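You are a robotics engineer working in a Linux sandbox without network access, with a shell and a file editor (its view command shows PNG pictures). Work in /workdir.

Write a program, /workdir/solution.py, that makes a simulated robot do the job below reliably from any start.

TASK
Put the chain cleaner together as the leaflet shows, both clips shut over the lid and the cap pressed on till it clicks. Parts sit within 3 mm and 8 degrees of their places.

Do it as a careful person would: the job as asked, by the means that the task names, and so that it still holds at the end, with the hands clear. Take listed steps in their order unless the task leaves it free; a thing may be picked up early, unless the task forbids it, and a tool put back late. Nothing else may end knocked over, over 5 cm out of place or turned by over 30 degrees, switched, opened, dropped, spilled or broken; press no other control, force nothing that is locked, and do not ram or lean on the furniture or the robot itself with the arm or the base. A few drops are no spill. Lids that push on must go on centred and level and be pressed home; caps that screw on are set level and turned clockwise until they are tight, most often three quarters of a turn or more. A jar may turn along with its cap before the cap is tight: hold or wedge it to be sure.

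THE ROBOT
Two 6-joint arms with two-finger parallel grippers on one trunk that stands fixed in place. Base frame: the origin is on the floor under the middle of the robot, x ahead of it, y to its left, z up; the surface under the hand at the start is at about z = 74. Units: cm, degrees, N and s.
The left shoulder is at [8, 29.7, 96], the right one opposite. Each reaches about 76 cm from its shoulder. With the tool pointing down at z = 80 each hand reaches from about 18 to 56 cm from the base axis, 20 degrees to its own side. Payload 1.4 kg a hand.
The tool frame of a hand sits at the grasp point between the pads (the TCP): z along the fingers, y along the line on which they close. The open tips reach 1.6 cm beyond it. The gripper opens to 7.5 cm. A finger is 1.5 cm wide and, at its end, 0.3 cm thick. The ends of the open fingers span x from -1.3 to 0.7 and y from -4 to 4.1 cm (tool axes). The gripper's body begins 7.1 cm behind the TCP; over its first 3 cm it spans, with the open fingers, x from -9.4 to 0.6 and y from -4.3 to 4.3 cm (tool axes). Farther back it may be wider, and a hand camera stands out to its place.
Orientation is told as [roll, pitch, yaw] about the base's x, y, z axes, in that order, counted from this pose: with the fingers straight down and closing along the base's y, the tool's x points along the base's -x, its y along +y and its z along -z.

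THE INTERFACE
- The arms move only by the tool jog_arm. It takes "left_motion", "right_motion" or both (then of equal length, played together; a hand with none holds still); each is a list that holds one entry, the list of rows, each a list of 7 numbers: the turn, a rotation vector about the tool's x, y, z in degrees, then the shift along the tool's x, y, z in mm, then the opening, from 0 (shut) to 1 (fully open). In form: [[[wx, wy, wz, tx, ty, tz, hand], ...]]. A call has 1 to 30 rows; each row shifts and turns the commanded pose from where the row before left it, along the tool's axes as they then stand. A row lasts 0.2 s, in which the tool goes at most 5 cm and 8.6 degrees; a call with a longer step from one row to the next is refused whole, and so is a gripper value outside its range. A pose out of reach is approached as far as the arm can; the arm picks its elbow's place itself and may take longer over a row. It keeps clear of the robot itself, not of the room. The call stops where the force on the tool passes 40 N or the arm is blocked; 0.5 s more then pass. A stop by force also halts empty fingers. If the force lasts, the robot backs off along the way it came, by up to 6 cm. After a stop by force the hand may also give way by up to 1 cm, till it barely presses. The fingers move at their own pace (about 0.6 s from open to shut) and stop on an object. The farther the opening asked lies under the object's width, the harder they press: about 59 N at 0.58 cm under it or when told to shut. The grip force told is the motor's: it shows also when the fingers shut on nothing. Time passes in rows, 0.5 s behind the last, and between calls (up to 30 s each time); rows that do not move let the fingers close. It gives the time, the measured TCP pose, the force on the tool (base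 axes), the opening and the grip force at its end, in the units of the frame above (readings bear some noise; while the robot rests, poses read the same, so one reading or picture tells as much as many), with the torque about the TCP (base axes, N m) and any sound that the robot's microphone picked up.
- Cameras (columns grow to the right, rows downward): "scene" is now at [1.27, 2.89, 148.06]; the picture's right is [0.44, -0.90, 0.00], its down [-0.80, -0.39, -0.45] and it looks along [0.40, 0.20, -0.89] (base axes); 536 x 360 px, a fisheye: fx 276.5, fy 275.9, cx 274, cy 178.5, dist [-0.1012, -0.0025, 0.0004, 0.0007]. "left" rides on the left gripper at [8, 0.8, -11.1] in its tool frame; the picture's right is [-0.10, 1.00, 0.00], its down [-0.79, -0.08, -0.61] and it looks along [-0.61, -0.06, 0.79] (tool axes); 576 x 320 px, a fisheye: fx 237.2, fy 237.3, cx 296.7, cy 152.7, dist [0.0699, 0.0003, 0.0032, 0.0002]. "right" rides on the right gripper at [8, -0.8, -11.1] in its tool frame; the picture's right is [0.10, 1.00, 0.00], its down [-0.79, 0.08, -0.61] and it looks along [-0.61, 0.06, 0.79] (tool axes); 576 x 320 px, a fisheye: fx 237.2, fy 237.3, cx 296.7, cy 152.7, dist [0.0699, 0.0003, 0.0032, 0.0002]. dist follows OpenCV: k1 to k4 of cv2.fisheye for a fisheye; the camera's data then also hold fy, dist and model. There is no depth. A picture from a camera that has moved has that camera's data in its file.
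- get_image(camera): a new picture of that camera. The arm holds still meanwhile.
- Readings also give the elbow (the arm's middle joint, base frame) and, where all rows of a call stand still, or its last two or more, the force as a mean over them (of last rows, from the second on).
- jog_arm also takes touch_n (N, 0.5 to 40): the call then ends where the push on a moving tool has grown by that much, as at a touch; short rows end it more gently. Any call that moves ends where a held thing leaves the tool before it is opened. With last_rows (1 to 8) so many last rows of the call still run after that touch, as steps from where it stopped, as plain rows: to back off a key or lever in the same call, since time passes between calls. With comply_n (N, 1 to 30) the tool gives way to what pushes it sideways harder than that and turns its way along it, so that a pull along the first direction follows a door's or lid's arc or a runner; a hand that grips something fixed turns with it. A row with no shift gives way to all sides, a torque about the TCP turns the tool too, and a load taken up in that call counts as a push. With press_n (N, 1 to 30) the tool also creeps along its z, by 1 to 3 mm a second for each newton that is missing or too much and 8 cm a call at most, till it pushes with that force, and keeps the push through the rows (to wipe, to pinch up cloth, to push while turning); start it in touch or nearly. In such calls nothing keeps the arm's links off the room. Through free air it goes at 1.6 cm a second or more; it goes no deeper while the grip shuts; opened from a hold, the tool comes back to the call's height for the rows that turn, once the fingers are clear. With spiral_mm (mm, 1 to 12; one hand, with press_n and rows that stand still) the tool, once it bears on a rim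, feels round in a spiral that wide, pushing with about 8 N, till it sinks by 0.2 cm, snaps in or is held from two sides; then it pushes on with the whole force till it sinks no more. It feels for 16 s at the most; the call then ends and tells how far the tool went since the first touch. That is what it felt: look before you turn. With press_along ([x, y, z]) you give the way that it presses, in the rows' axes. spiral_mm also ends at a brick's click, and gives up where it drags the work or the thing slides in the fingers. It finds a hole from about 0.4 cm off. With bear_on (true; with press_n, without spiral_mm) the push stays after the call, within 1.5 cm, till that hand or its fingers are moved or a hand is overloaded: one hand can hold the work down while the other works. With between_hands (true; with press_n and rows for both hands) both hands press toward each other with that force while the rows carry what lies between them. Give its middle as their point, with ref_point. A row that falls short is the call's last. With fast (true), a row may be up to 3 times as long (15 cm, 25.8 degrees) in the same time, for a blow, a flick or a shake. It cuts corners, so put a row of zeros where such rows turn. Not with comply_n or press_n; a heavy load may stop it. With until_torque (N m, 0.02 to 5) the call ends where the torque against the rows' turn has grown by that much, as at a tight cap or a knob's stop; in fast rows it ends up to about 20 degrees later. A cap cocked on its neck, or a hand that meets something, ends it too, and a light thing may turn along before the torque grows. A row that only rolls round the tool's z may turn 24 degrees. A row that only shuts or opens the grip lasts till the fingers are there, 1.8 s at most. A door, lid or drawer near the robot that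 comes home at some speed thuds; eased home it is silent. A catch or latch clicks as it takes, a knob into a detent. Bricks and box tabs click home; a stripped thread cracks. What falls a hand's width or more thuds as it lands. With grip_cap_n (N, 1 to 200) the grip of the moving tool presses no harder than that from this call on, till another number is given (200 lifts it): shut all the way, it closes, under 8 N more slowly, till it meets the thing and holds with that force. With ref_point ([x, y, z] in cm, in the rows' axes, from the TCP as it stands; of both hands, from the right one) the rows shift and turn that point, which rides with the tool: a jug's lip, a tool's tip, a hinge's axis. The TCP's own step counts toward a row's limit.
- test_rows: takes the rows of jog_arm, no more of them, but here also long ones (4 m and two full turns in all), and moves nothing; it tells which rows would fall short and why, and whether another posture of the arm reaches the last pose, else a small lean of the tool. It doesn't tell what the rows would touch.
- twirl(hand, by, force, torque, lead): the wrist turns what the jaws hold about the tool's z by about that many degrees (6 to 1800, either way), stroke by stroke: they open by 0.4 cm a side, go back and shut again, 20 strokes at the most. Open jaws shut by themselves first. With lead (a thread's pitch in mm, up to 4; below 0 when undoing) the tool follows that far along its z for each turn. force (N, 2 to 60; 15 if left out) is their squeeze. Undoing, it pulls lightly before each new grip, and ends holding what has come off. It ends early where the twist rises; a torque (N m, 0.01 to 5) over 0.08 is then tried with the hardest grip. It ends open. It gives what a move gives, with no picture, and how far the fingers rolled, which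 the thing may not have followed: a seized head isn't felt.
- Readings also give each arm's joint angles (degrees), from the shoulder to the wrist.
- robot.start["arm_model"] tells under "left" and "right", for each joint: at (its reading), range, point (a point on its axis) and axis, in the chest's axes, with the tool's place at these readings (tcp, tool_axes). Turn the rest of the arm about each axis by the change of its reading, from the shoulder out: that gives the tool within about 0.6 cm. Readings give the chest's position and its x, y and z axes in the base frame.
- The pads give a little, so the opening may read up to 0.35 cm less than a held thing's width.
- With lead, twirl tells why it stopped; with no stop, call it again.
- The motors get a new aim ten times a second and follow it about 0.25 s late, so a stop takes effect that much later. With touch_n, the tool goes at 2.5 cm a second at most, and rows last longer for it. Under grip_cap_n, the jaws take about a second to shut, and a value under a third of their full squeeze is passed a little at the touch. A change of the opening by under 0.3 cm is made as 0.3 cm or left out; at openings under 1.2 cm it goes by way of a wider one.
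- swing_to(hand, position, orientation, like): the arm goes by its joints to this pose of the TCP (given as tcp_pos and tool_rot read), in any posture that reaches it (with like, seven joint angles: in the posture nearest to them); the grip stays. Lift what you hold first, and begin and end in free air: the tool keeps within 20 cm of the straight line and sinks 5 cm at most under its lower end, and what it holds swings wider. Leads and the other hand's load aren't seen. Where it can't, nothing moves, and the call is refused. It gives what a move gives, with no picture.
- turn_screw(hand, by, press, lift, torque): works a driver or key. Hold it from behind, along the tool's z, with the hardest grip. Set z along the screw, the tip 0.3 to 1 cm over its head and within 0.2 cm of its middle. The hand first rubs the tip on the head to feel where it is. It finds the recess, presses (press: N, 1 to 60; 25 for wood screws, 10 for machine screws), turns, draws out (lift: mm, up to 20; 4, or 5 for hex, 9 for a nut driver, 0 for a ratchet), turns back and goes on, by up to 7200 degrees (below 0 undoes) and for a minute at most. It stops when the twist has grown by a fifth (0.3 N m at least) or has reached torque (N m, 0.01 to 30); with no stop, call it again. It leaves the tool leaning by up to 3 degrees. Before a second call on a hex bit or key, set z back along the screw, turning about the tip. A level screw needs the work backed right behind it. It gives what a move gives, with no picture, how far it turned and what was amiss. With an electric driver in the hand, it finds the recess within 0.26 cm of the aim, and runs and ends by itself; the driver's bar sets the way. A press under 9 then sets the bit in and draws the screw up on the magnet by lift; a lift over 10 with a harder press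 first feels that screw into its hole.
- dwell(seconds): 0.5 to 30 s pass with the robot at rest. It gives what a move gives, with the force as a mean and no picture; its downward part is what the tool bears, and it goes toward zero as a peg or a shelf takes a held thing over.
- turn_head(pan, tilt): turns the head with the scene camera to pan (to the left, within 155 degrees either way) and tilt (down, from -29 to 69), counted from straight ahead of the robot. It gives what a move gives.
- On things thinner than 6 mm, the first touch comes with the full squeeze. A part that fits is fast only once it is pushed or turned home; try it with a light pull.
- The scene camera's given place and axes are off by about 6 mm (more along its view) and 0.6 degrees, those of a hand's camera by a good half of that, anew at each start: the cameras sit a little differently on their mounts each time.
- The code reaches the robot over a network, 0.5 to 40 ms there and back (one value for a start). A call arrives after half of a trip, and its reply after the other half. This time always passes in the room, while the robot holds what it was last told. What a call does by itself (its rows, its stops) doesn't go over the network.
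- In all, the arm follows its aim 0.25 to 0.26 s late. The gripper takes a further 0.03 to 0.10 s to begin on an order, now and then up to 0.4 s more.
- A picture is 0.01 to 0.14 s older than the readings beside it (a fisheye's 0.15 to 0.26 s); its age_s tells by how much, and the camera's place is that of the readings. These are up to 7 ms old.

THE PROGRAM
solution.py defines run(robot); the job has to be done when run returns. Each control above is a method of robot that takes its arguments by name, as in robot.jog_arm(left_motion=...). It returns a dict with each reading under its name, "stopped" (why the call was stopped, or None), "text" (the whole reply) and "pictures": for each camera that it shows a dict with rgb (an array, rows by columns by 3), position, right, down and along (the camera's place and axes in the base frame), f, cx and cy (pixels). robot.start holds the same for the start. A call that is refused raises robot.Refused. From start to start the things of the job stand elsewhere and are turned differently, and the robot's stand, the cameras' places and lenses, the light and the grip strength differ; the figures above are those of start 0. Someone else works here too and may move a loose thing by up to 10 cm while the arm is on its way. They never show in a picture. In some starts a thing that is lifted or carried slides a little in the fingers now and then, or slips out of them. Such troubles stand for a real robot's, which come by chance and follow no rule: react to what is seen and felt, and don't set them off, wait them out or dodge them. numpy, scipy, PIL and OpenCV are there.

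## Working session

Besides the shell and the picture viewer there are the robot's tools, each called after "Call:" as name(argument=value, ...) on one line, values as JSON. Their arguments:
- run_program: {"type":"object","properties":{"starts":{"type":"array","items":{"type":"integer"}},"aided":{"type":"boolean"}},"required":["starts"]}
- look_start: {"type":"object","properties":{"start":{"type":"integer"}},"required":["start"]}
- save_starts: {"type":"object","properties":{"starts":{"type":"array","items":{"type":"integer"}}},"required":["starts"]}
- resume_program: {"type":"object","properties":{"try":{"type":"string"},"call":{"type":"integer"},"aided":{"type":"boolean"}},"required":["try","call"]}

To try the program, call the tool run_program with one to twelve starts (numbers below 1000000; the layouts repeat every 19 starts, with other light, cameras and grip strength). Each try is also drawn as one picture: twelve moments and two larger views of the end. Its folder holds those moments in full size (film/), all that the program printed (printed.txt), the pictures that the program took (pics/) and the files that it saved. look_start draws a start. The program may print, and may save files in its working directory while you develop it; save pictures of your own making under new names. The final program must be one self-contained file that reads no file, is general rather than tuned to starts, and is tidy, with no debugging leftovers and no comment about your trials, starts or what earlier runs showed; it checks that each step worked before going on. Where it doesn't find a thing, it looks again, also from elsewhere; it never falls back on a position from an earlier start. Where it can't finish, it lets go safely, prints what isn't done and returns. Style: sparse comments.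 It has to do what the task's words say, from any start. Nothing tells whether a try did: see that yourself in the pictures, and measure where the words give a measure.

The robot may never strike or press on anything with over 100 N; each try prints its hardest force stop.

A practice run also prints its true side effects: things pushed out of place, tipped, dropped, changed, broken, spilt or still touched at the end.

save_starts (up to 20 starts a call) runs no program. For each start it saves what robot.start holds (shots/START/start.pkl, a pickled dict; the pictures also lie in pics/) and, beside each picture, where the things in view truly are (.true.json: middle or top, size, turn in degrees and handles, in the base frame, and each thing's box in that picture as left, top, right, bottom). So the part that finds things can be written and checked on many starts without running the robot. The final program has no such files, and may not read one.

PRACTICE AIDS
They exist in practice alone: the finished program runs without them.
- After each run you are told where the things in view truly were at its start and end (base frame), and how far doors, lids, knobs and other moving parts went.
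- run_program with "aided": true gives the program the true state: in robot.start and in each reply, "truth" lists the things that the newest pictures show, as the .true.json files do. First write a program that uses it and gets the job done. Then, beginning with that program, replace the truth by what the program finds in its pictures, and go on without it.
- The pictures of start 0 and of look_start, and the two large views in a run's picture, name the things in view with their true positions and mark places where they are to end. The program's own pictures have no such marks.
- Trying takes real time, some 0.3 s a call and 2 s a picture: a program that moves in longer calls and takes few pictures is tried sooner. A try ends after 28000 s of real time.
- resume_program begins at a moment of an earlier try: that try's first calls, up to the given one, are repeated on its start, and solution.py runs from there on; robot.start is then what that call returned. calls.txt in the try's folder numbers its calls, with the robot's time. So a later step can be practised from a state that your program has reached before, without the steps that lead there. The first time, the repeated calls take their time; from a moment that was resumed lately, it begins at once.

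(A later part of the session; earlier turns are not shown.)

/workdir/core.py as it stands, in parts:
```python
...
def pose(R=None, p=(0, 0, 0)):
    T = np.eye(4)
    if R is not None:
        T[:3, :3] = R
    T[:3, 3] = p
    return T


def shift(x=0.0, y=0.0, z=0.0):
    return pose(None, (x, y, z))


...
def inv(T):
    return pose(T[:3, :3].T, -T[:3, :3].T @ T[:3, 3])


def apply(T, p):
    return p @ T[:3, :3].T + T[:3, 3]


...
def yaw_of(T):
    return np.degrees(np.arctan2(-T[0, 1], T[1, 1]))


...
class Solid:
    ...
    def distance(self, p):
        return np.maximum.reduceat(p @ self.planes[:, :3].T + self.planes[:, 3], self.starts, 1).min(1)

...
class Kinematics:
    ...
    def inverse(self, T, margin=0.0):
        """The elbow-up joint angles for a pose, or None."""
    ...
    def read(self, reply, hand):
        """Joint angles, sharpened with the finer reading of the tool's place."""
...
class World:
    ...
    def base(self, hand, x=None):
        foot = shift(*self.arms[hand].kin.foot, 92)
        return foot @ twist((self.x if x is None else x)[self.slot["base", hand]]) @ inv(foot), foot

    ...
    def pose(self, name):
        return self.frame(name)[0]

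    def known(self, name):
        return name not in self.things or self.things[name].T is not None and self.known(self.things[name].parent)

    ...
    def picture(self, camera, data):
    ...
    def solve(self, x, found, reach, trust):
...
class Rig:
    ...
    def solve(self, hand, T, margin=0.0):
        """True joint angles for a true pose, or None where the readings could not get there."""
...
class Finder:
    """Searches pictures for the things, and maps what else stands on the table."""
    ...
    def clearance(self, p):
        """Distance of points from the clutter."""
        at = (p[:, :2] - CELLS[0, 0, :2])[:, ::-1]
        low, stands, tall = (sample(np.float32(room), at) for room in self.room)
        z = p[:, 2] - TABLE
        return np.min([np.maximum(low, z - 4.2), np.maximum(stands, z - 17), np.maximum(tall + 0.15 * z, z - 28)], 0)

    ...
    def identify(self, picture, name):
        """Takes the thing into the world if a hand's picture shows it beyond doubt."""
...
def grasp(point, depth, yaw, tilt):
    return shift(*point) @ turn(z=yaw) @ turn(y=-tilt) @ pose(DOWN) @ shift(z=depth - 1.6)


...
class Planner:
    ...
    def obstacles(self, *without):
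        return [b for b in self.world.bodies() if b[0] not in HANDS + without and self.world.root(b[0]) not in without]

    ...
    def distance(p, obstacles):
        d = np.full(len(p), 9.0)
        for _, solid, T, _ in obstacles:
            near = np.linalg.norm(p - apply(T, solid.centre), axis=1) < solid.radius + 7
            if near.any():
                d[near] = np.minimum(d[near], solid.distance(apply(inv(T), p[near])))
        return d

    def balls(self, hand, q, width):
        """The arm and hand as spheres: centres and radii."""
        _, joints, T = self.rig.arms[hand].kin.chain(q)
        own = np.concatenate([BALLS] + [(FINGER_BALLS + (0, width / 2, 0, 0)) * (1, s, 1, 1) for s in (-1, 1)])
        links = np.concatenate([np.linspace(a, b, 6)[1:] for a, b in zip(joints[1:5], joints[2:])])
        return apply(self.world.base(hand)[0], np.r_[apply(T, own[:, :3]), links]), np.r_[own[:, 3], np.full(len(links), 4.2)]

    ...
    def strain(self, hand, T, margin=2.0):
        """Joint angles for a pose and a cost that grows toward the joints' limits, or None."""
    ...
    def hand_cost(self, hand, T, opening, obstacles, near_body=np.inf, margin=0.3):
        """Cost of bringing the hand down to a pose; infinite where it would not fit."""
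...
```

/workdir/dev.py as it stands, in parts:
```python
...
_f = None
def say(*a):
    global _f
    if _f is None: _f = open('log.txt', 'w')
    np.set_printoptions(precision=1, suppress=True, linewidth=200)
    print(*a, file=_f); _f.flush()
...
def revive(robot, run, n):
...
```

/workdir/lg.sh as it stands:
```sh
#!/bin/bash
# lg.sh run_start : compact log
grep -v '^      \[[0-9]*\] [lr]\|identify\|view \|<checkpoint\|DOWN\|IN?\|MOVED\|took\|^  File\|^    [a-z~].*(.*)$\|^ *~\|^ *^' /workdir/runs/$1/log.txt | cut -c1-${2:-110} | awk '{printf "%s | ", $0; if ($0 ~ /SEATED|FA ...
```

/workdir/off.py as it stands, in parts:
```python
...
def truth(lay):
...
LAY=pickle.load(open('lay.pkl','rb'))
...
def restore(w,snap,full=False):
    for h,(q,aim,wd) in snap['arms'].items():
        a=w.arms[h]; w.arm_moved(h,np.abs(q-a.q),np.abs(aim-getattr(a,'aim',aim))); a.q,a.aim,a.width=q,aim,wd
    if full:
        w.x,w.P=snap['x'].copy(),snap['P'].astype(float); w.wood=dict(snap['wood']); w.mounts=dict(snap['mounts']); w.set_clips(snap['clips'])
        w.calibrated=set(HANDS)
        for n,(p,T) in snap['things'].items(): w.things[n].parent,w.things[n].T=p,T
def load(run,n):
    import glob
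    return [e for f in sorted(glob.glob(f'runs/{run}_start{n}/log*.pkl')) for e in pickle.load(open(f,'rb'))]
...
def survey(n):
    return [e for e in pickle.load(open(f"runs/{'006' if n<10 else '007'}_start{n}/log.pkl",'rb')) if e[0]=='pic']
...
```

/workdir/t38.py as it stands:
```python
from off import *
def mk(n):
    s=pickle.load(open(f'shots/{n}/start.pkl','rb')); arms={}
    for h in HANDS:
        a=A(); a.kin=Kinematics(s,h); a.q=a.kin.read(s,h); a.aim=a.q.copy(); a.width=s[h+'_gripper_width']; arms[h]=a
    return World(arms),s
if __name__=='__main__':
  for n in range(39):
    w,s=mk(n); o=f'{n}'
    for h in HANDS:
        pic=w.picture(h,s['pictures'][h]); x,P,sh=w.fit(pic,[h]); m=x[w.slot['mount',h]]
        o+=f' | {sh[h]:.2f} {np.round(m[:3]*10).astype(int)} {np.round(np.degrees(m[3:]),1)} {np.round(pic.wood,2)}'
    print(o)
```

```bash
cd /workdir && grep -n "handle" runs/031_start4/log.txt | head -40; echo; grep -n "handle" runs/031_start7/log.txt | head -30; ls runs/031_start4 runs/031_start4/pics | head -30
```

```text
15:      identify handle [40.5 31.8] 92 0.72 1.08
16:      identify handle [40.4 31.8] -88 0.71 0.9
30:      identify handle [40.7 32.3] 90 0.67 1.2
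37:      identify handle [40.4 32.1] 95 0.88 1.69
38:      identify handle [40.1 32. ] -85 0.86 1.49
39:      identify handle [46.3 32.8] 100 0.44 0.72
40:      identify handle [46.1 32.8] -80 0.44 0.95
62:      [83] l tub 0.81 sponge 0.78 handle 0.51 err [-5.2  0.6 -0. ] 0.1
141:      [199] l brush 1 0.77 tub 0.51 handle 0.58 err [-5.9  0.6  0.5] 1.4
142:      [201] l brush 1 0.69 tub 0.41 handle 0.59 err [-5.9  0.6  0.5] 1.3
143:      [203] l brush 1 0.62 tub 0.31 handle 0.45 err [-5.9  0.5  0.5] 1.4
206:      [304] l brush 2 0.73 tub 0.65 handle 0.54 err [-4.7  1.2  0.5] 0.4
207:      [307] l brush 2 0.80 handle 0.60 err [-5.7  1.7  0.5] -0.1
208:      [309] l brush 2 0.71 handle 0.55 err [-5.8  1.6  0.5] 0.1
209:      [311] l brush 2 0.66 handle 0.56 err [-5.8  1.7  0.5] 0.1
233:STEP fit ('handle',) 0
235:      [345] l handle 0.20 tub 0.70 err [-3.6  1.9  0.4] 0.1
236:    LOST handle
237:  FAILED the handle is not where it was
239:STEP fit ('handle',) 1
242:      identify handle [40.6 32.3] 92 0.69 0.89
243:      identify handle [40.7 32.1] -85 0.67 0.8
245:      identify handle [41.  32.3] 92 0.67 1.01
246:      identify handle [41.3 32.2] -88 0.65 0.78
250:      identify handle [40.5 32.2] 92 0.87 1.54
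251:      identify handle [40.  32.2] -88 0.84 1.29
252:      [373] l handle 0.18 tub 0.54 err [-4.7  1.8  0.5] 0.4
253:      identify handle [40.2 32.4] -85 0.52 0.63
254:      identify handle [40.4 32.4] 90 0.5 0.62
255:    LOST handle
256:  FAILED the handle is not where it was
258:STEP fit ('handle',) 2
261:      identify handle [40.5 32.1] 92 0.69 1.19
262:      identify handle [40.5 32.1] -88 0.68 1.04
264:      identify handle [40.5 32.3] 90 0.66 0.85
265:      identify handle [40.6 32.2] 92 0.65 0.85
266:      identify handle [40.6 32.2] -88 0.63 0.73
267:      identify handle [40.6 32.1] -88 0.62 0.73
269:      identify handle [40.3 32.3] 92 0.9 1.65
270:      identify handle [39.9 32.3] -85 0.87 1.42

23:      identify handle [44. 26.] 95 0.74 0.97
24:      identify handle [43.5 26. ] -83 0.71 0.99
26:      identify handle [43.9 26. ] 100 0.45 1.12
27:      identify handle [43.7 25.9] -80 0.44 0.83
30:      identify handle [43.8 25.9] 100 0.62 1.31
31:      identify handle [43.4 25.9] -80 0.6 0.89
33:      identify handle [14.6  7.9] 180 0.65 1.06
34:      identify handle [14.6  7.9] 0 0.65 1.1
35:      identify handle [14.6  5.1] 0 0.62 0.92
36:      identify handle [14.6  5.1] -178 0.61 0.92
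44:      identify handle [44.  25.9] 98 0.78 1.09
45:      identify handle [44.  25.9] -83 0.77 1.05
49:      identify handle [43.7 26. ] 100 0.5 1.17
50:      identify handle [43.5 26.1] -80 0.49 0.89
53:      identify handle [19.4 -3.6] 63 0.58 0.57
54:      identify handle [19.4 -3.6] -113 0.58 0.62
61:      identify handle [ 61.6 -11.7] -43 0.46 0.76
62:      identify handle [ 61.5 -11.7] 138 0.46 0.81
63:      identify handle [ 66.  -10.6] 82 0.44 0.47
64:      identify handle [ 65.6 -10.5] -98 0.43 0.54
69:      identify handle [17.   3.4] 45 0.42 0.83
70:      identify handle [16.4  3.7] -133 0.42 0.82
72:      identify handle [14.7  5.3] -138 0.56 0.93
73:      identify handle [14.7  5.3] 42 0.54 0.97
78:      identify handle [43.7 26.1] 95 0.69 1.14
79:      identify handle [43.3 26.1] -83 0.69 1.17
80:      identify handle [14.8 44.6] 88 0.44 0.79
81:      identify handle [26.5 49.2] -103 0.44 0.53
296:STEP fit ('handle',) 0
300:      identify handle [46.  26.5] 110 0.78 1.04
runs/031_start4:
calls.txt
check.pkl
film.png
log.txt
printed.txt
solution.pyls: cannot access 'runs/031_start4/pics': No such file or directory
```

```bash
cd /workdir && export OMP_NUM_THREADS=1 OPENBLAS_NUM_THREADS=1 && cat > t41.py <<'E'
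from t38 import *
for n in (4,7):
    w,s=mk(n)
    for c,d in s['pictures'].items(): w.picture(c,d)
    f=Finder(w); f.eye=np.array([0,0,148.])
    print(n,w.wood,w.calibrated)
    core.say=lambda *a: print('    ',*a)
    for i,e in enumerate(survey(n)):
        restore(w,e[3]); pic=w.picture(e[1],e[2])
        if e[1]=='scene': continue
        print(i,e[1],pic.wood)
        ok=f.identify(pic,'handle'); w.things['handle'].T=None
E
python3 t41.py
```

```text
4 {'scene': array([ 0.264, -0.376,  4.478], dtype=float32), 'right': array([ 0.261, -0.354,  4.54 ], dtype=float32), 'left': array([ 0.27 , -0.353,  4.512], dtype=float32)} {'right', 'left'}Traceback (most recent call last):
  File "/workdir/t41.py", line 9, in <module>
    restore(w,e[3]); pic=w.picture(e[1],e[2])
    ~~~~~~~^^^^^^^^
  File "/workdir/off.py", line 43, in restore
    for h,(q,aim,wd) in snap['arms'].items():
                        ~~~~^^^^^^^^
KeyError: 'arms'
```

```bash
cd /workdir && export OMP_NUM_THREADS=1 OPENBLAS_NUM_THREADS=1 && grep -l "survey(" t*.py | tail -3; python3 - <<'E'
from off import *
S=survey(4)
print(len(S)); e=S[3]; print(len(e), e[1], type(e[3]), list(e[3])[:20] if isinstance(e[3],dict) else e[3])
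print([e[1] for e in S])
E
```

```text
t22.py
t23.py
t41.py
4
5 scene <class 'dict'> ['stopped', 'text', 'time', 'left_tcp_pos', 'left_tool_rot', 'left_ft_force', 'left_torque', 'left_gripper_width', 'left_grasp_force', 'left_joint angles', 'left_elbow', 'right_tcp_pos', 'right_tool_rot', 'right_ft_force', 'right_torque', 'right_gripper_width', 'right_grasp_force', 'right_joint angles', 'right_elbow', 'chest position']
['scene', 'scene', 'scene', 'scene']
```

```bash
cd /workdir && export OMP_NUM_THREADS=1 OPENBLAS_NUM_THREADS=1 && python3 - <<'E'
from off import *
import json,glob
for n in range(19):
    tr=truth(LAY[n]); o=[]
    for k,T in tr.items():
        r=min(np.hypot(T[0,3]-8,T[1,3]-29.7),np.hypot(T[0,3]-8,T[1,3]+29.7))
        if r>58: o.append(f'{k} {T[:2,3]} r{r:.0f} y{yaw_of(T):.0f}')
    print(n,len(tr),o)
E
cat src/e_kin.py; ./lg.sh 031_start1 | cut -c1-1500; ./lg.sh 031_start16 | cut -c1-3000 | tail -12
```

```text
0 9 []
1 9 ['sponge [76.6 20.2] r69 y49']
2 8 []
3 9 ['magnet [65.5 -9.4] r61 y43']
4 9 ['brush 1 [71.9 46.9] r66 y99', 'cap [62.7 -5.1] r60 y130']
5 9 []
6 9 []
7 8 []
8 9 ['cap [63.6  8.7] r59 y-144']
9 9 ['brush 1 [69.7 25.5] r62 y-2', 'brush 2 [65.7 12.4] r60 y68', 'lid [68.9 -2.9] r67 y-94']
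10 9 ['lid [70.2  8.2] r66 y-41']
11 9 []
12 9 []
13 9 ['magnet [62.   5.6] r59 y-118']
14 9 []
15 8 ['sponge [69.1 13.1] r63 y-115', 'brush 1 [69.6 21.9] r62 y151', 'lid [67.9 -9.3] r63 y-78']
16 9 ['lid [71.1  8.8] r66 y129']
17 9 []
18 8 ['lid [60.3  1.8] r59 y-72']


# ---------------------------------------------------------------- arms

JOINTS = [0, 1, 3, 4, 5, 6]


class Kinematics:
    def __init__(self, start, hand):
        model = start["arm_model"][hand]
        chest = np.array(start["chest position"])
        self.at = np.array(model["at"])[JOINTS]
        self.low, self.high = np.array(model["range"], float)[JOINTS].T
        self.points = np.array(model["point"])[JOINTS] + chest
        self.axes = unit(np.array(model["axis"])[JOINTS])
        self.tool = pose(Rotation.from_matrix(np.array(model["tool_axes"]).T).as_matrix(), model["tcp"] + chest)
        self.square = np.array([0, 0, 90, 0, 90, 0.0])
        axes, points, tool = self.chain(self.square)
        wrist = np.array([points[4, 0], points[0, 1], points[5, 2]])
        self.foot, self.shoulder = points[0, :2], points[1, ::2] - (points[0, 0], 0)
        self.links = np.diff(np.r_[points[1:4], [wrist]][:, ::2], axis=0) @ (1, -1j)
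        self.wrist, self.level = apply(inv(tool), wrist), tool[:3, :3]
        self.signs = np.sign(axes.sum(1))

    def chain(self, q):
        T, axes, points = np.eye(4), [], []
        for a, p, angle in zip(self.axes, self.points, np.radians(q - self.at)):
            axes.append(T[:3, :3] @ a)
            points.append(apply(T, p))
            R = rot(a * angle)
            T = T @ pose(R, p - R @ p)
        return np.array(axes), np.array(points), T @ self.tool

    def forward(self, q):
        return self.chain(q)[2]

    def jacobian(self, q, about=None):
        """Motion of a point (the TCP if none is given) and turn in radians, for each joint's degree."""
        axes, points, T = self.chain(q)
        about = T[:3, 3] if about is None else about
        return np.r_[np.cross(axes, about - points).T, axes.T] * np.pi / 180

    def gravity(self, q):
        axes, p, T = self.chain(q)
        masses = ((1.3, (p[1] + p[2]) / 2), (1.0, (p[2] + p[3]) / 2), (0.45, (p[3] + p[4]) / 2),
                  (0.4, p[5]), (0.8, apply(T, np.array([-3.5, 0, -11]))))
        moment = [sum(m * (c - p[j]) for m, c in masses[max(j - 1, 0):]) for j in range(6)]
        return (np.cross(moment, (0, 0, -0.0981)) * axes).sum(1)

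    def inverse(self, T, margin=0.0):
        """The elbow-up joint angles for a pose, or None."""
        wrist = apply(T, self.wrist)
        dx, dy = wrist[:2] - self.foot
        azimuth = np.arctan2(dy, dx)
        R = rot((0, 0, -azimuth)) @ T[:3, :3] @ self.level.T
        pitch, side, roll = np.arctan2(-R[2, 0], R[0, 0]), np.arcsin(R[1, 0].clip(-1, 1)), np.arctan2(-R[1, 2], R[1, 1])
        goal = (np.array([np.hypot(dx, dy), wrist[2]]) - self.shoulder) @ (1, -1j) - self.links[2] * np.exp(1j * pitch)
        (a, b), d = np.abs(self.links[:2]), abs(goal)
        if not abs(a - b) + 1 < d < (a + b) * np.cos(np.radians(4 + margin)):
            return None
        upper = a * np.exp(1j * (np.angle(goal) - np.arccos((a * a + d * d - b * b) / (2 * a * d))))
        lean, fore = np.angle(upper / self.links[0]), np.angle((goal - upper) / self.links[1])
        q = self.square + self.signs * wrap(np.degrees([azimuth, lean, fore - lean, pitch - fore, side, roll]))
        return q if ((q > self.low + margin) & (q < self.high - margin)).all() else None

    def read(self, reply, hand):
        """Joint angles, sharpened with the finer reading of the tool's place."""
        q = np.array(reply[hand + "_joint angles"])[JOINTS]
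        R = Rotation.from_euler("xyz", reply[hand + "_tool_rot"], degrees=True).as_matrix() @ DOWN
        T = self.forward(q)
        weight = np.repeat([1 / 0.006, 1 / np.radians(0.03)], 3)
        J = self.jacobian(q) * weight[:, None]
        miss = np.r_[reply[hand + "_tcp_pos"] - T[:3, 3], rotvec(R @ T[:3, :3].T)] * weight
        return q + np.linalg.solve(J.T @ J + np.eye(6) / 0.03 ** 2, J.T @ miss)
STEP prepare () 0 | 
STEP fit ('magnet',) 0 | move tub left 0.1 [35.6 19.2] -20 | set down -0.02 0.2 | route right -5.4 29 3.4 | HOP magnet 0 0 [0. 0. 0.] [ 0.3 -0.6 -4. ] -4.3 | SEATED magnet [-0.3 0.1 0.2] 1.5 | 
STEP fit ('sponge',) 0 | FAILED the sponge is out of reach | 
STEP fit ('sponge',) 1 | FAILED the sponge is out of reach | 
STEP fit ('sponge',) 2 | FAILED the sponge is out of reach | 
STEP fit ('sponge',) 3 | FAILED the sponge is out of reach | 
STEP fit ('sponge',) 4 | FAILED the sponge is out of reach | 
STEP fit ('sponge',) 5 | FAILED the sponge is out of reach | 
STEP fit ('sponge',) 6 | FAILED the sponge is out of reach | 
STEP withdraw () 0 | NOT DONE ['sponge', 'brush 1', 'paddle', 'brush 2', 'handle', 'lid', 'back clip', 'front clip', 'cap'] the spo | cpu 51 wall 330 calls 152 | 
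STEP fit ('brush 1',) 0 | route right -6.9 28 3.7 | route right -6.0 28 3.7 | HOP brush 1 0 0 [0. 0. 0.] [ 0.8 0.3 -0.7] -5.7 | SEATED brush 1 [ 0.2 -0.3 0.2] 0.9 | 
STEP fit ('paddle',) 0 | route right -5.8 30 3.3 | route right -6.3 42 4.1 | HOP paddle 0 7 [0. 0. 0.] [-0.6 0.5 -0.2] -6.9 | SEATED paddle [ 0.1 -0.6 0.6] 2.0 | 
STEP fit ('brush 2',) 0 | route right -6.3 43 3.4 | route right -6.2 45 3.9 | HOP brush 2 0 0 [0. 0. 0.] [-0.3 -1. 0.3] -7.9 | SEATED brush 2 [-0. 0.2 0.5] 2.0 | 
STEP fit ('handle',) 0 | route right -6.2 45 4.0 | route right -9.4 28 4.8 | HOP handle 0 1 [0.4 0.5 0. ] [ 0.3 -0.3 -0.9] -3.9 | SEATED handle [0.4 0.3 0.7] 1.0 | 
STEP fit ('lid',) 0 | move lid left 2.8 [31.5 26. ] 30 | route right -7.6 40 1.9 | set down 0.14 0.7 | route right -6.5 46 4.0 | HOP lid 0 0 [0. 0. 0.] [-0.1 0.3 -0.1] 0.8 | HOP lid 1 4 [ 0.1 -0.1 0. ] [0.3 0.2 0. ] 0.5 | HOP lid 2 4 [-0.1 -0.2 0. ] [-0.4 0.1 -0.2] 0.6 | HOP lid 3 2 [ 0.2 -0.2 0.3] [-0.6 -0.9 -0. ] 0.6 | HOP lid 4 0 [ 0.2 -0.2 0.3] [-0.6 0. 0.1] 0.5 | HOP lid 5 1 [ 0.2 -0.1 0.4] [-0.8 -0.1 0.4] 0.4 | HOP lid 6 0 [ 0.5 -0.3 0. ] [-0.2 -0.1 0.4] 0.6 | HOP lid 7 1 [ 0.2 -0.3 -0.4] [-0.6 0.1 -0.2] 0.4 | HOP lid 8 0 [ 0.4 -0.4 0. ] [ 0.7 0.4 -0. ] 0.4 | HOP lid 9 4 [ 0.2 -0.3 -0.4] [ 0.2 -0.3 -0.6] 0.9 | HOP lid 10 2 [ 0.2 -0.5 0.1] [ 0.3 -0.5 0.1] 0.5 | HOP lid 11 3 [0. 0.4 0.5] [-0.1 0.9 0.6] -0.2 | HOP lid 12 2 [ 0.2 -0.1 0.6] [0.3 0.9 0.8] 0.5 | HOP lid 13 3 [ 0.2 -0.1 0.6] [-0.1 -0.5 0.4] 0.4 | HOP lid 14 1 [ 0.1 0.1 -0.4] [-0.1 0. -0.4] 0.3 | HOP lid 15 1 [ 0.1 -0.1 0.7] [-0.8 -0.5 0.6] 0.4 | HOP lid 16 1 [-0.1 0.3 0.3] [-0. 0.4 0.3] -0.2 | HOP lid 17 2 [ 0.1 -0.5 -0.2] [ 0.1 -1.3 -0.5] -0.2 | HOP lid 18 6 [ 0.5 -0.2 -0.1] [ 0.9 -0.1 -0.2] 0.6 | HOP lid 19 7 [-0.2 0.6 -0.3] [-0.4 1.1 -0.4] 0.6 | HOP lid 20 7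 [ 0.1 -0.1 0.7] [-0.4 -0.8 0.6] 0.2 | HOP lid 21 2 [-0.2 -0.3 -0.5] [-0.3 -0.2 -0.4] 0.6 | HOP lid 22 2 [ 0.1 -0.1 0.7] [-0.1 -0.1 0.9] 1.0 | HOP lid 23 3 [-0.1 0.5 0.3] [-0.2 0.4 0.1] 1.4 | FAILED the lid does not go in | 
 route right -6.6 46 3.6 | set down -0.04 0.5 | STEP fit ('lid',) 1 | route right -6.1 43 3.9 | HOP lid 0 2 [0. 0. 0.] [-0.5 0.1 0.1] -0.7 | HOP lid 1 0 [ 0.1 -0.1 -0.1] [-0.2 0.2 0.1] -0.9 | HOP lid 2 1 [ 0. -0.2 -0.3] [ 0.1 -0. -0.3] 0.1 | HOP lid 3 1 [ 0.1 -0.5 -0.1] [-0.2 0.2 0.1] -0.1 | HOP lid 4 5 [ 0.1 -0.5 -0.1] [ 0.5 -0.1 0.1] -0.1 | HOP lid 5 3 [-0.2 -0.6 -0. ] [ 0.7 -0.2 -0. ] 0.0 | HOP lid 6 7 [-0.2 -0.6 -0. ] [-0. -0.1 -0.1] -0.7 | HOP lid 7 3 [-0.1 -0.3 0.5] [-0.8 -0.1 0.6] -0.7 | HOP lid 8 1 [-0.2 -0.5 -0.2] [-0.2 0.2 -0. ] 0.6 | HOP lid 9 0 [-0.2 -0.5 -0.2] [-0.6 0. -0.1] 0.2 | HOP lid 10 4 [-0.2 -0.6 -0.3] [-0.9 -0.6 -0.3] 0.6 | HOP lid 11 1 [ 0.2 -0.3 0.5] [-0.8 -0.5 0.6] 0.4 | HOP lid 12 3 [-0. -0.1 -0.5] [ 1.1 0.3 -0.5] 0.9 | HOP lid 13 1 [-0. -0.1 -0.5] [-0.9 -0.3 -0.6] 0.9 | HOP lid 14 2 [ 0.3 -0.2 0.6] [-0.2 -0.4 0.7] 1.3 | HOP lid 15 7 [-0.1 0.7 -0.3] [-0.2 0.4 -0.3] 0.5 | HOP lid 16 2 [ 0.2 -0.6 -0.1] [-0.5 -1. 0.1] -0.3 | HOP lid 17 1 [0.1 0.4 0.4] [0.1 0.6 0.4] -1.3 | HOP lid 18 4 [ 0. -0.4 -0.5] [ 0.9 -0.1 -0.4] -0.2 | HOP lid 19 4 [ 0.2 -0.2 0.5] [-0.1 -0.7 0.3] -0.0 | HOP lid 20 7 [-0. -0.1 -0.5] [-0.9 0.9 -0.4] 0.3 | HOP lid 21 4 [ 0. -0.3 -0.6] [-0.6 0.2 -0.5] 0.2 | HOP lid 22 3 [ 0.3 -0.1 0.7] [ 0.6 -0.3 0.6] -0.6 | HOP lid 23 6 [0. 0.6 0.2] [-0.5 0.1 0.1] 0.2 | FAILED the lid does not go in | 
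 route right -6.4 43 4.1 | set down -0.26 1.0 | STEP fit ('lid',) 2 | route right -8.3 41 3.3 | HOP lid 0 0 [0. 0. 0.] [0.1 0.4 0.1] 0.4 | HOP lid 1 3 [ 0. -0.2 -0.1] [ 0.3 -0.1 -0.1] 0.9 | HOP lid 2 5 [-0.2 -0.1 0.2] [ 0.1 -0.3 0. ] 0.5 | HOP lid 3 3 [-0.1 0.1 -0.4] [-0.1 -0. -0.5] 0.5 | HOP lid 4 5 [-0.2 -0.2 0.4] [0.2 0.2 0.6] 0.5 | HOP lid 5 3 [-0.2 -0.4 0.3] [-0.7 -0.2 0.3] 0.4 | HOP lid 6 5 [-0.1 0.5 -0.2] [ 0.5 0.3 -0.2] 0.4 | HOP lid 7 5 [ 0.1 -0.7 0. ] [ 0.4 -0.1 0.1] 0.7 | HOP lid 8 0 [-0.2 -0.5 -0.1] [-0.7 -0.7 0.1] 0.5 | HOP lid 9 1 [-0.3 0.3 -0.1] [-0.7 -0.2 -0.2] 0.1 | HOP lid 10 3 [-0.2 0.6 0.1] [-0.8 1.2 0. ] 0.4 | HOP lid 11 1 [0. 0.1 0.5] [-1.1 0.5 0.4] 0.3 | HOP lid 12 1 [-0.1 0.3 -0.6] [-1. 1.1 -0.5] 0.6 | HOP lid 13 2 [ 0.1 0. -0.6] [-0.8 -0.5 -0.5] 0.3 | HOP lid 14 1 [ 0.1 -0.2 0.5] [-0.4 0.2 0.4] 1.3 | HOP lid 15 3 [-0.1 0.3 -0.6] [-0.1 -0.1 -0.8] 1.5 | HOP lid 16 0 [-0. 0.4 -0.1] [ 0.4 0.6 -0.1] 0.3 | HOP lid 17 1 [ 0.2 -0.4 0.2] [-0.2 0.3 0.3] 0.2 | HOP lid 18 2 [ 0.1 -0.7 0. ] [-0.3 -0.4 0.1] -0.0 | HOP lid 19 1 [ 0.3 -0.3 -0.4] [ 0.5 0.1 -0.4] 0.5 | HOP lid 20 2 [ 0.5 -0.6 0.4] [0.7 0. 0.5] 0.9 | HOP lid 21 3 [ 0.1 -0.8 -0.2] [-0.1 -0.7 -0.3] 1.3 | HOP lid 22 1 [-0.3 0.4 -0.4] [-0.3 -0. -0.2] 0.2 | HOP lid 23 7 [ 0.3 -0.7 0.5] [-0.1 -0.7 0.4] 0.2 | FAILED the lid does not go in | 
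 route right -8.3 41 6.3 | set down -0.09 0.2 | STEP fit ('lid',) 3 | route right -6.6 24 5.0 | HOP lid 0 7 [0. 0. 0.] [ 0.4 -0.1 -0. ] -0.8 | HOP lid 1 6 [-0.1 -0.1 -0. ] [-0. 0. -0.] -0.7 | HOP lid 2 0 [-0.1 0. 0.2] [-0.2 -0.2 -0.1] -0.3 | HOP lid 3 2 [-0. 0.1 0.4] [-0.3 0.1 0.2] -0.6 | HOP lid 4 3 [-0. 0.1 -0.5] [-0.6 0.6 -0.5] -0.4 | HOP lid 5 1 [ 0.1 -0. 0.5] [-0. -0.6 0.4] -0.9 | HOP lid 6 2 [-0. -0.1 -0.6] [-0.8 0.5 -0.6] -0.7 | HOP lid 7 1 [-0. 0.3 0.6] [0.2 0.4 0.8] -0.2 | HOP lid 8 0 [ 0. -0.1 -0.4] [-0.4 -0.6 -0.6] -1.1 | HOP lid 9 1 [-0. 0.3 0.1] [-0.6 0.2 0. ] -2.1 | HOP lid 10 1 [-0. -0.1 0.4] [-0.5 -0.3 0.4] -0.7 | HOP lid 11 4 [-0. -0. -0.4] [-0.5 0.3 -0.2] -1.0 | HOP lid 12 4 [ 0.3 -0.1 -0.6] [-0.3 -0.7 -0.5] -0.9 | HOP lid 13 1 [0.1 0.7 0.3] [-0.9 0.4 0.2] -2.4 | HOP lid 14 7 [ 0.2 0.1 -0.7] [-0. 0.6 -0.6] 0.1 | HOP lid 15 2 [ 0.2 -0.1 0.6] [-0.7 0.2 0.8] -1.0 | HOP lid 16 7 [ 0.2 -0.2 -0.1] [-0.5 -0.6 -0.2] -0.8 | HOP lid 17 2 [ 0.5 -0.1 0.4] [-0.5 0.1 0.4] -0.8 | HOP lid 18 4 [ 0.1 -0.1 -0.5] [-0.5 -0.2 -0.7] -0.1 | HOP lid 19 5 [ 0.4 -0. -0.2] [ 1.1 0.3 -0.3] 0.3 | HOP lid 20 4 [ 0.6 -0.2 0.2] [ 0.4 -0.4 0.2] 0.0 | HOP lid 21 2 [0.1 0.9 0.1] [-0.7 0.8 0.2] 0.4 | HOP lid 22 7 [ 0.3 -0.1 -0.6] [ 1.3 -0.2 -0.5] 0.7 | HOP lid 23 7 [0.3 0. 0.6] [-0.6 -0.2 0.7] -0.3 | FAILED the lid does not go in | 
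 route right -6.6 24 5.9 | set down -0.05 0.0 | STEP fit ('lid',) 4 | route right -7.7 44 3.7 | HOP lid 0 0 [0. 0. 0.] [-1. 0.4 0.2] -0.4 | HOP lid 1 0 [ 0.2 0.1 -0.1] [-1. 0.2 0.1] -0.9 | HOP lid 2 1 [ 0.2 -0.1 -0. ] [ 0.9 -0.5 -0.2] -0.5 | HOP lid 3 1 [ 0.2 0. -0.2] [ 0.9 0.1 -0.1] -0.4 | HOP lid 4 1 [-0. -0.1 -0.1] [ 0.4 -0.1 0.2] 0.1 | HOP lid 5 2 [-0.1 -0. -0.4] [-0.9 0.6 -0.3] 0.4 | HOP lid 6 4 [-0.2 -0.2 -0.3] [ 0.3 0.5 -0.3] 0.7 | HOP lid 7 1 [-0.1 -0.4 -0.1] [ 0.4 -0.2 -0.3] 1.1 | HOP lid 8 3 [-0.1 -0.2 0.1] [-0.1 -0.3 0.2] 0.3 | HOP lid 9 5 [-0.2 -0.2 -0.3] [-0.3 -0.1 -0.2] -0.4 | HOP lid 10 4 [-0.1 0.3 0.4] [-0.9 -0.5 0.2] -0.2 | HOP lid 11 7 [0.2 0.4 0.5] [-0.6 -0.3 0.4] -0.2 | HOP lid 12 1 [0.1 0.6 0.1] [-0.3 0.5 0.3] 0.3 | HOP lid 13 1 [-0.2 -0.2 -0.5] [ 0.1 -0.2 -0.6] 0.7 | HOP lid 14 2 [-0.1 -0.9 -0.1] [-0.5 -0. -0.1] 0.7 | HOP lid 15 4 [0. 0. 0.7] [-1.6 -0.1 0.6] 0.8 | HOP lid 16 0 [0.2 0.2 0.1] [ 0.5 -0.7 0.1] 0.0 | HOP lid 17 4 [0.2 0.4 0.1] [-1.1 0.7 0.3] 0.2 | HOP lid 18 7 [0.2 0.4 0.1] [ 1.6 0.2 -0. ] 0.2 | HOP lid 19 1 [0.2 0.4 0.1] [ 0.1 0.4 -0. ] 0.4 | HOP lid 20 7 [0. 0. 0.7] [3.3 0.1 0.5] 0.3 | HOP lid 21 3 [0. 0. 0.7] [-0.5 -0.1 0.5] 0.0 | HOP lid 22 1 [-0.1 -0.5 -0.5] [-0.1 0.4 -0.3] 1.1 | HOP lid 23 3 [-0.2 -0.6 -0.4] [ 0.9 -0.6 -0.7] 1.4 | FAILED the lid does not go in | 
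 route right -7.7 44 5.0 | set down -0.02 0.2 | STEP fit ('lid',) 5 | route right -6.9 44 3.7 | HOP lid 0 0 [0. 0. 0.] [-0.2 0. 0.1] 0.4 | HOP lid 1 1 [ 0.1 -0.1 -0.1] [-0.2 -0.3 -0. ] 0.0 | HOP lid 2 2 [ 0.1 0.4 -0.1] [-0.3 -0.3 -0.2] 0.3 | HOP lid 3 2 [ 0.1 0.4 -0.1] [-0.4 0.5 -0.1] 0.4 | HOP lid 4 1 [0.3 0.1 0.3] [-0.9 -0.2 0.4] 0.7 | HOP lid 5 2 [0.3 0.1 0.3] [-0.9 -0.6 0.4] 0.6 | HOP lid 6 2 [0.3 0.1 0.2] [ 0.1 -1.2 -0. ] 0.9 | HOP lid 7 3 [0.3 0.1 0.2] [-0.7 -0.6 0.1] 0.9 | HOP lid 8 7 [0.3 0.2 0.1] [-0. 0.2 0. ] -0.1 | HOP lid 9 1 [ 0.2 0.2 -0.4] [-0.4 -0. -0.3] 0.1 | HOP lid 10 0 [ 0.3 -0. 0.5] [-0.4 -0.5 0.2] 0.4 | HOP lid 11 0 [0.3 0.1 0.3] [ 0.3 -0.4 0.2] 0.0 | HOP lid 12 3 [0.1 0.3 0.6] [-0. -0. 0.7] 0.3 | HOP lid 13 1 [ 0.3 0.2 -0.5] [ 0.5 0.8 -0.4] 0.8 | HOP lid 14 4 [ 0.3 -0. -0.6] [ 0.2 0.2 -0.6] 0.9 | HOP lid 15 1 [0.2 0.6 0.3] [-0.1 1.3 0.2] 0.5 | HOP lid 16 6 [0.3 0.4 0.3] [ 1.1 -0.2 0.2] 0.0 | HOP lid 17 1 [0. 0.4 0.2] [-0. -0.4 0.2] -0.5 | HOP lid 18 2 [-0. 0.5 0.1] [ 0.1 -0.4 0.1] 0.0 | HOP lid 19 4 [-0. 0.5 0.1] [ 0.3 0.7 -0.2] 0.6 | HOP lid 20 1 [0.1 0.3 0.6] [0.3 0.8 0.8] 0.3 | HOP lid 21 2 [ 0.2 -0.1 -0.6] [ 0.5 1.2 -0.4] 0.1 | HOP lid 22 1 [ 0.2 -0.1 -0.6] [ 0. 0.4 -0.5] 0.5 | HOP lid 23 1 [ 0.3 -0.4 -0.5] [ 0.1 -0.2 -0.4] 0.4 | FAILED the lid does not go in | 
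 route right -6.9 44 4.5 | set down 0.01 0.1 | STEP fit ('lid',) 6 | route right -6.4 24 4.2 | HOP lid 0 1 [0. 0. 0.] [-0.3 -0.2 -0.1] -0.5 | HOP lid 1 2 [-0. 0.2 -0. ] [ 0.6 -0.8 -0.2] -0.8 | HOP lid 2 5 [-0. 0.3 0.1] [1.1 0.3 0. ] -0.3 | HOP lid 3 3 [-0.2 0.2 0. ] [-0. -0.9 -0.1] -0.7 | HOP lid 4 7 [-0.2 0.2 0. ] [ 0.1 -0.1 0. ] -0.2 | HOP lid 5 5 [-0. 0.3 0.1] [-0.1 0.1 0.1] -0.5 | HOP lid 6 3 [-0.1 0.5 -0.3] [-1. -0.2 -0.3] -1.7 | HOP lid 7 1 [-0.1 0. 0.4] [-0.6 -0.3 0.4] -1.6 | HOP lid 8 3 [-0.1 0.5 -0. ] [-0.6 0.5 -0.1] -0.6 | HOP lid 9 2 [0. 0.2 0.4] [-0.2 -0.7 0.2] -0.7 | HOP lid 10 1 [0.1 0.2 0.4] [-0.9 0.1 0.2] -0.8 | HOP lid 11 1 [ 0.1 0.3 -0.5] [-0.6 -0.2 -0.3] -0.9 | HOP lid 12 2 [0.2 0.3 0.4] [-0.4 0.2 0.5] -2.0 | HOP lid 13 1 [ 0.1 0.3 -0.5] [-0.8 0.2 -0.4] -1.3 | HOP lid 14 3 [ 0.3 0.2 -0.4] [ 1.2 0.2 -0.5] -2.1 | HOP lid 15 4 [ 0.2 -0. -0.7] [ 0.4 -0.1 -0.7] -2.0 | HOP lid 16 0 [ 0.3 0.4 -0. ] [-0.2 0.6 0.1] -0.6 | HOP lid 17 1 [ 0.2 -0. 0.6] [ 0.7 -0.3 0.4] -1.0 | HOP lid 18 4 [ 0.2 0.2 -0.4] [ 1. -0.5 -0.5] 0.3 | HOP lid 19 3 [ 0.1 0.3 -0.5] [-0.3 0.3 -0.4] -0.9 | HOP lid 20 5 [-0.2 -0.1 0.6] [-0.3 0. 0.4] -0.4 | HOP lid 21 3 [-0. -0.6 -0.3] [-0.7 -0.1 -0.1] -1.2 | HOP lid 22 2 [-0.1 -0.5 -0.6] [ 0.8 0.4 -0.6] 0.5 | HOP lid 23 7 [0. 0.3 0.7] [-0.6 0. 0.8] -0.3 | FAILED the lid does not go in | 
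STEP withdraw () 0 | route right -6.5 24 5.2 | set down -0.07 0.2 | NOT DONE ['lid', 'back clip', 'front clip', 'cap'] the lid does not go in | cpu 291 wall 3518 calls 1898 | 
```

```bash
cd /workdir && export OMP_NUM_THREADS=1 OPENBLAS_NUM_THREADS=1 && cat > t42.py <<'E'
from off import *
exec(open('dev.py').read().replace("def say(*a):","def say_(*a):"))
say=core.say=lambda *a:None
C=pickle.load(open('runs/031_start1/check.pkl','rb')); print(list(C))
class FR:
    start=pickle.load(open('shots/1/start.pkl','rb')); Refused=Exception
    def test_rows(s,**k): return {'text':''}
job=revive(FR(),'031_start1',list(C)[-3]); w=job.world; pl=job.planner; rig=job.rig
S=w.pose('sponge'); print(S[:3,3],yaw_of(S)); kin=rig.arms['left'].kin; print(kin.low,kin.high,np.abs(kin.links),kin.foot,kin.shoulder)
for pt,dep in (((0,0,4.85),.45),((0,0,4.2),.6)):
  for yaw in (0,90,180,270):
    for dy in (0,-15,15,-30,30):
      o=[]
      for tilt in range(40,84,4):
        T=S@grasp(pt,dep,yaw+dy,tilt); q=kin.inverse(inv(w.base('left')[0])@T,-6)
        if q is not None: 
            c,r=pl.balls('left',q,5); o.append(f'{tilt}:{q[2]:.0f}/{(c[:4,2]-r[:4]).min()-74:.1f}/{pl.hand_cost("left",T,5.3,pl.obstacles("sponge")):.1f}')
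      if o: print(pt,yaw,dy,*o)
E
python3 t42.py
```

```text
[0, 58, 92, 127, 131, 134, 136, 138, 140, 142]
[76.908 20.548 73.999] 50.106642260800406
[-148.  -88.    2.  -88.    2. -118.] [173. 118. 175.  88. 178. 118.] [26.402 25.228  7.391] [ 6. 30.] [ 1.999 96.   ]
(0, 0, 4.85) 0 -30 64:31/0.7/7.0 68:41/-0.4/inf 72:47/-1.5/inf 76:51/-2.5/inf 80:53/-3.5/inf
(0, 0, 4.85) 270 0 68:31/-0.4/inf 72:39/-1.5/inf 76:44/-2.5/inf 80:47/-3.5/inf
(0, 0, 4.85) 270 15 60:35/1.7/inf 64:45/0.7/inf 68:51/-0.4/inf 72:56/-1.5/inf 76:59/-2.5/inf 80:61/-3.5/inf
(0, 0, 4.85) 270 30 56:30/2.8/inf 60:43/1.7/inf 64:51/0.7/inf 68:57/-0.4/inf 72:61/-1.5/inf 76:65/-2.5/inf 80:67/-3.5/inf
(0, 0, 4.2) 0 -30 64:28/-0.1/inf 68:39/-1.1/inf 72:45/-2.2/inf 76:49/-3.2/inf 80:51/-4.2/inf
(0, 0, 4.2) 270 0 68:28/-1.1/inf 72:37/-2.2/inf 76:42/-3.2/inf 80:45/-4.2/inf
(0, 0, 4.2) 270 15 60:33/1.0/inf 64:43/-0.1/inf 68:50/-1.1/inf 72:55/-2.2/inf 76:58/-3.2/inf 80:60/-4.2/inf
(0, 0, 4.2) 270 30 56:28/2.1/inf 60:42/1.0/inf 64:50/-0.1/inf 68:56/-1.1/inf 72:60/-2.2/inf 76:63/-3.2/inf 80:65/-4.2/inf
```

```bash
cd /workdir && export OMP_NUM_THREADS=1 OPENBLAS_NUM_THREADS=1 && sed -i '/^for pt,dep/,$d' t42.py && cp t42.py t42b.py && cat >> t42b.py <<'E'
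for yaw,dy,tilt in ((270,15,60),(270,30,56),(270,30,60),(0,-30,64)):
    T=S@grasp((0,0,4.85),.45,yaw+dy,tilt); f=pl.strain('left',T); op=3.7 if yaw else 5.3; ob=pl.obstacles('sponge')
    tips = np.concatenate([apply(T @ shift(y=s * op / 2), cloud) for s, cloud in zip((1, -1), pl.fingers)])
    c,r=(np.delete(v, np.s_[4:14], 0) for v in pl.balls('left', f[0], op))
    print(yaw,dy,tilt,f[0],rig.solve('left',shift(z=4)@T),pl.distance(tips,ob).min(),(np.minimum(pl.distance(c,ob),c[:,2]-74)-r).min(),job.finder.clearance(tips).min(),(job.finder.clearance(c)-r))
print({n:w.pose(n)[:2,3] for n in w.things if w.known(n)})
import json
print([(t['name'],t['centre'],t['size']) for t in LAY[1]])
im=cv2.imread('shots/1/pics/000_scene.png'); cv2.imwrite('tmp/s.png',cv2.resize(im[:200,120:420],None,fx=3,fy=3,interpolation=cv2.INTER_CUBIC))
E
python3 t42b.py
```

```text
[0, 58, 92, 127, 131, 134, 136, 138, 140, 142]
[76.908 20.548 73.999] 50.106642260800406
[-148.  -88.    2.  -88.    2. -118.] [173. 118. 175.  88. 178. 118.] [26.402 25.228  7.391] [ 6. 30.] [ 1.999 96.   ]
270 15 60 [  3.663  81.371  34.641   6.945  71.798 -11.133] [  3.674  77.652  33.027  12.276  71.807 -11.126] 9.0 1.7472297691940413 -3.4326022313126208 [-1.587 -1.98  -5.517 -3.032 14.332 15.011 16.123 17.019 16.279 12.995 10.236  8.84   5.862  2.477  1.353  0.672 -0.184 -2.242 -3.274 -3.349 -3.419 -3.502 -3.598 -3.705]
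270 30 56 [ 7.005 82.51  29.723 12.949 87.649 -1.692] [ 7.012 79.945 25.829 19.408 87.654 -1.688] 9.0 2.8371126986078594 -3.0248015505385712 [ 2.034  2.058 -3.345  0.205 14.229 15.022 15.815 16.607 17.4   14.442 12.199 11.123  7.931  4.851  4.205  3.358  2.318  1.31   0.303  0.022 -0.229 -0.434 -0.677 -0.836]
270 30 60 [ 6.958 77.441 43.187  0.553 87.496 -1.548] [ 6.965 73.348 42.181  5.652 87.501 -1.545] 9.0 1.7480311111604352 -3.147830624589192 [ 2.012  1.992 -3.602  0.602 14.687 15.655 17.189 18.44  17.748 14.741 12.429 11.333  8.469  5.26   4.368  3.854  2.867  1.814  0.785  0.552  0.308  0.053 -0.213 -0.468]
0 -30 64 [ 13.805  84.583  30.61    6.418 120.065  16.462] [ 13.803  80.397  29.993  11.219 120.062  16.46 ] 8.169957540515401 0.5591443876931477 -1.2111577266614093 [ 7.113  5.411  0.915  5.168 14.04  14.644 15.248 15.851 16.455 15.84  14.652 13.75  12.366 10.339  9.466  8.589  7.721  6.9    6.348  5.817  5.302  4.788  4.282  3.755]
{'tub': array([35.29 , 19.407]), 'magnet': array([39.352, 14.497]), 'sponge': array([76.908, 20.548]), 'brush 1': array([40.429, 27.655]), 'paddle': array([47.938, 18.515]), 'brush 2': array([38.697, 41.306]), 'handle': array([22.595, 26.806]), 'lid': array([60.301,  9.458]), 'cap': array([47.15 , -8.637])}
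[('blue cleaner tub', [41.3, 4.5, 76.4], [15.0, 6.6, 4.8]), ('round magnet', [47.4, 11.3, 75.1], [1.6, 1.6, 2.2]), ('yellow sponge', [76.6, 20.2, 76.7], [2.0, 3.6, 5.4]), ('brush wheel', [38.8, 41.4, 75.6], [3.3, 4.4, 3.3]), ('paddle wheel', [47.9, 18.5, 75.6], [3.3, 4.4, 3.3]), ('brush wheel', [40.5, 27.7, 75.6], [3.3, 4.4, 3.3]), ('clear cleaner lid', [60.0, 9.4, 75.8], [15.6, 5.0, 3.7]), ('black handle', [22.6, 27.0, 75.1], [2.2, 8.9, 2.3]), ('orange filler cap', [46.8, -8.4, 74.6], [2.1, 2.1, 1.3]), ('new seal', [17.1, 44.7, 74.5], [2.9, 2.9, 1.0]), ('scrap tray', [25.7, 41.0, 75.1], [7.5, 10.0, 2.2]), ('worn seal', [22.8, 50.4, 74.5], [2.9, 2.9, 1.0]), ('leaflet', [29.7, 72.9, 87.3], [42.0, 19.3, 26.5]), ('leaflet', [61.1, 41.4, 87.3], [42.0, 19.3, 26.5])]
```

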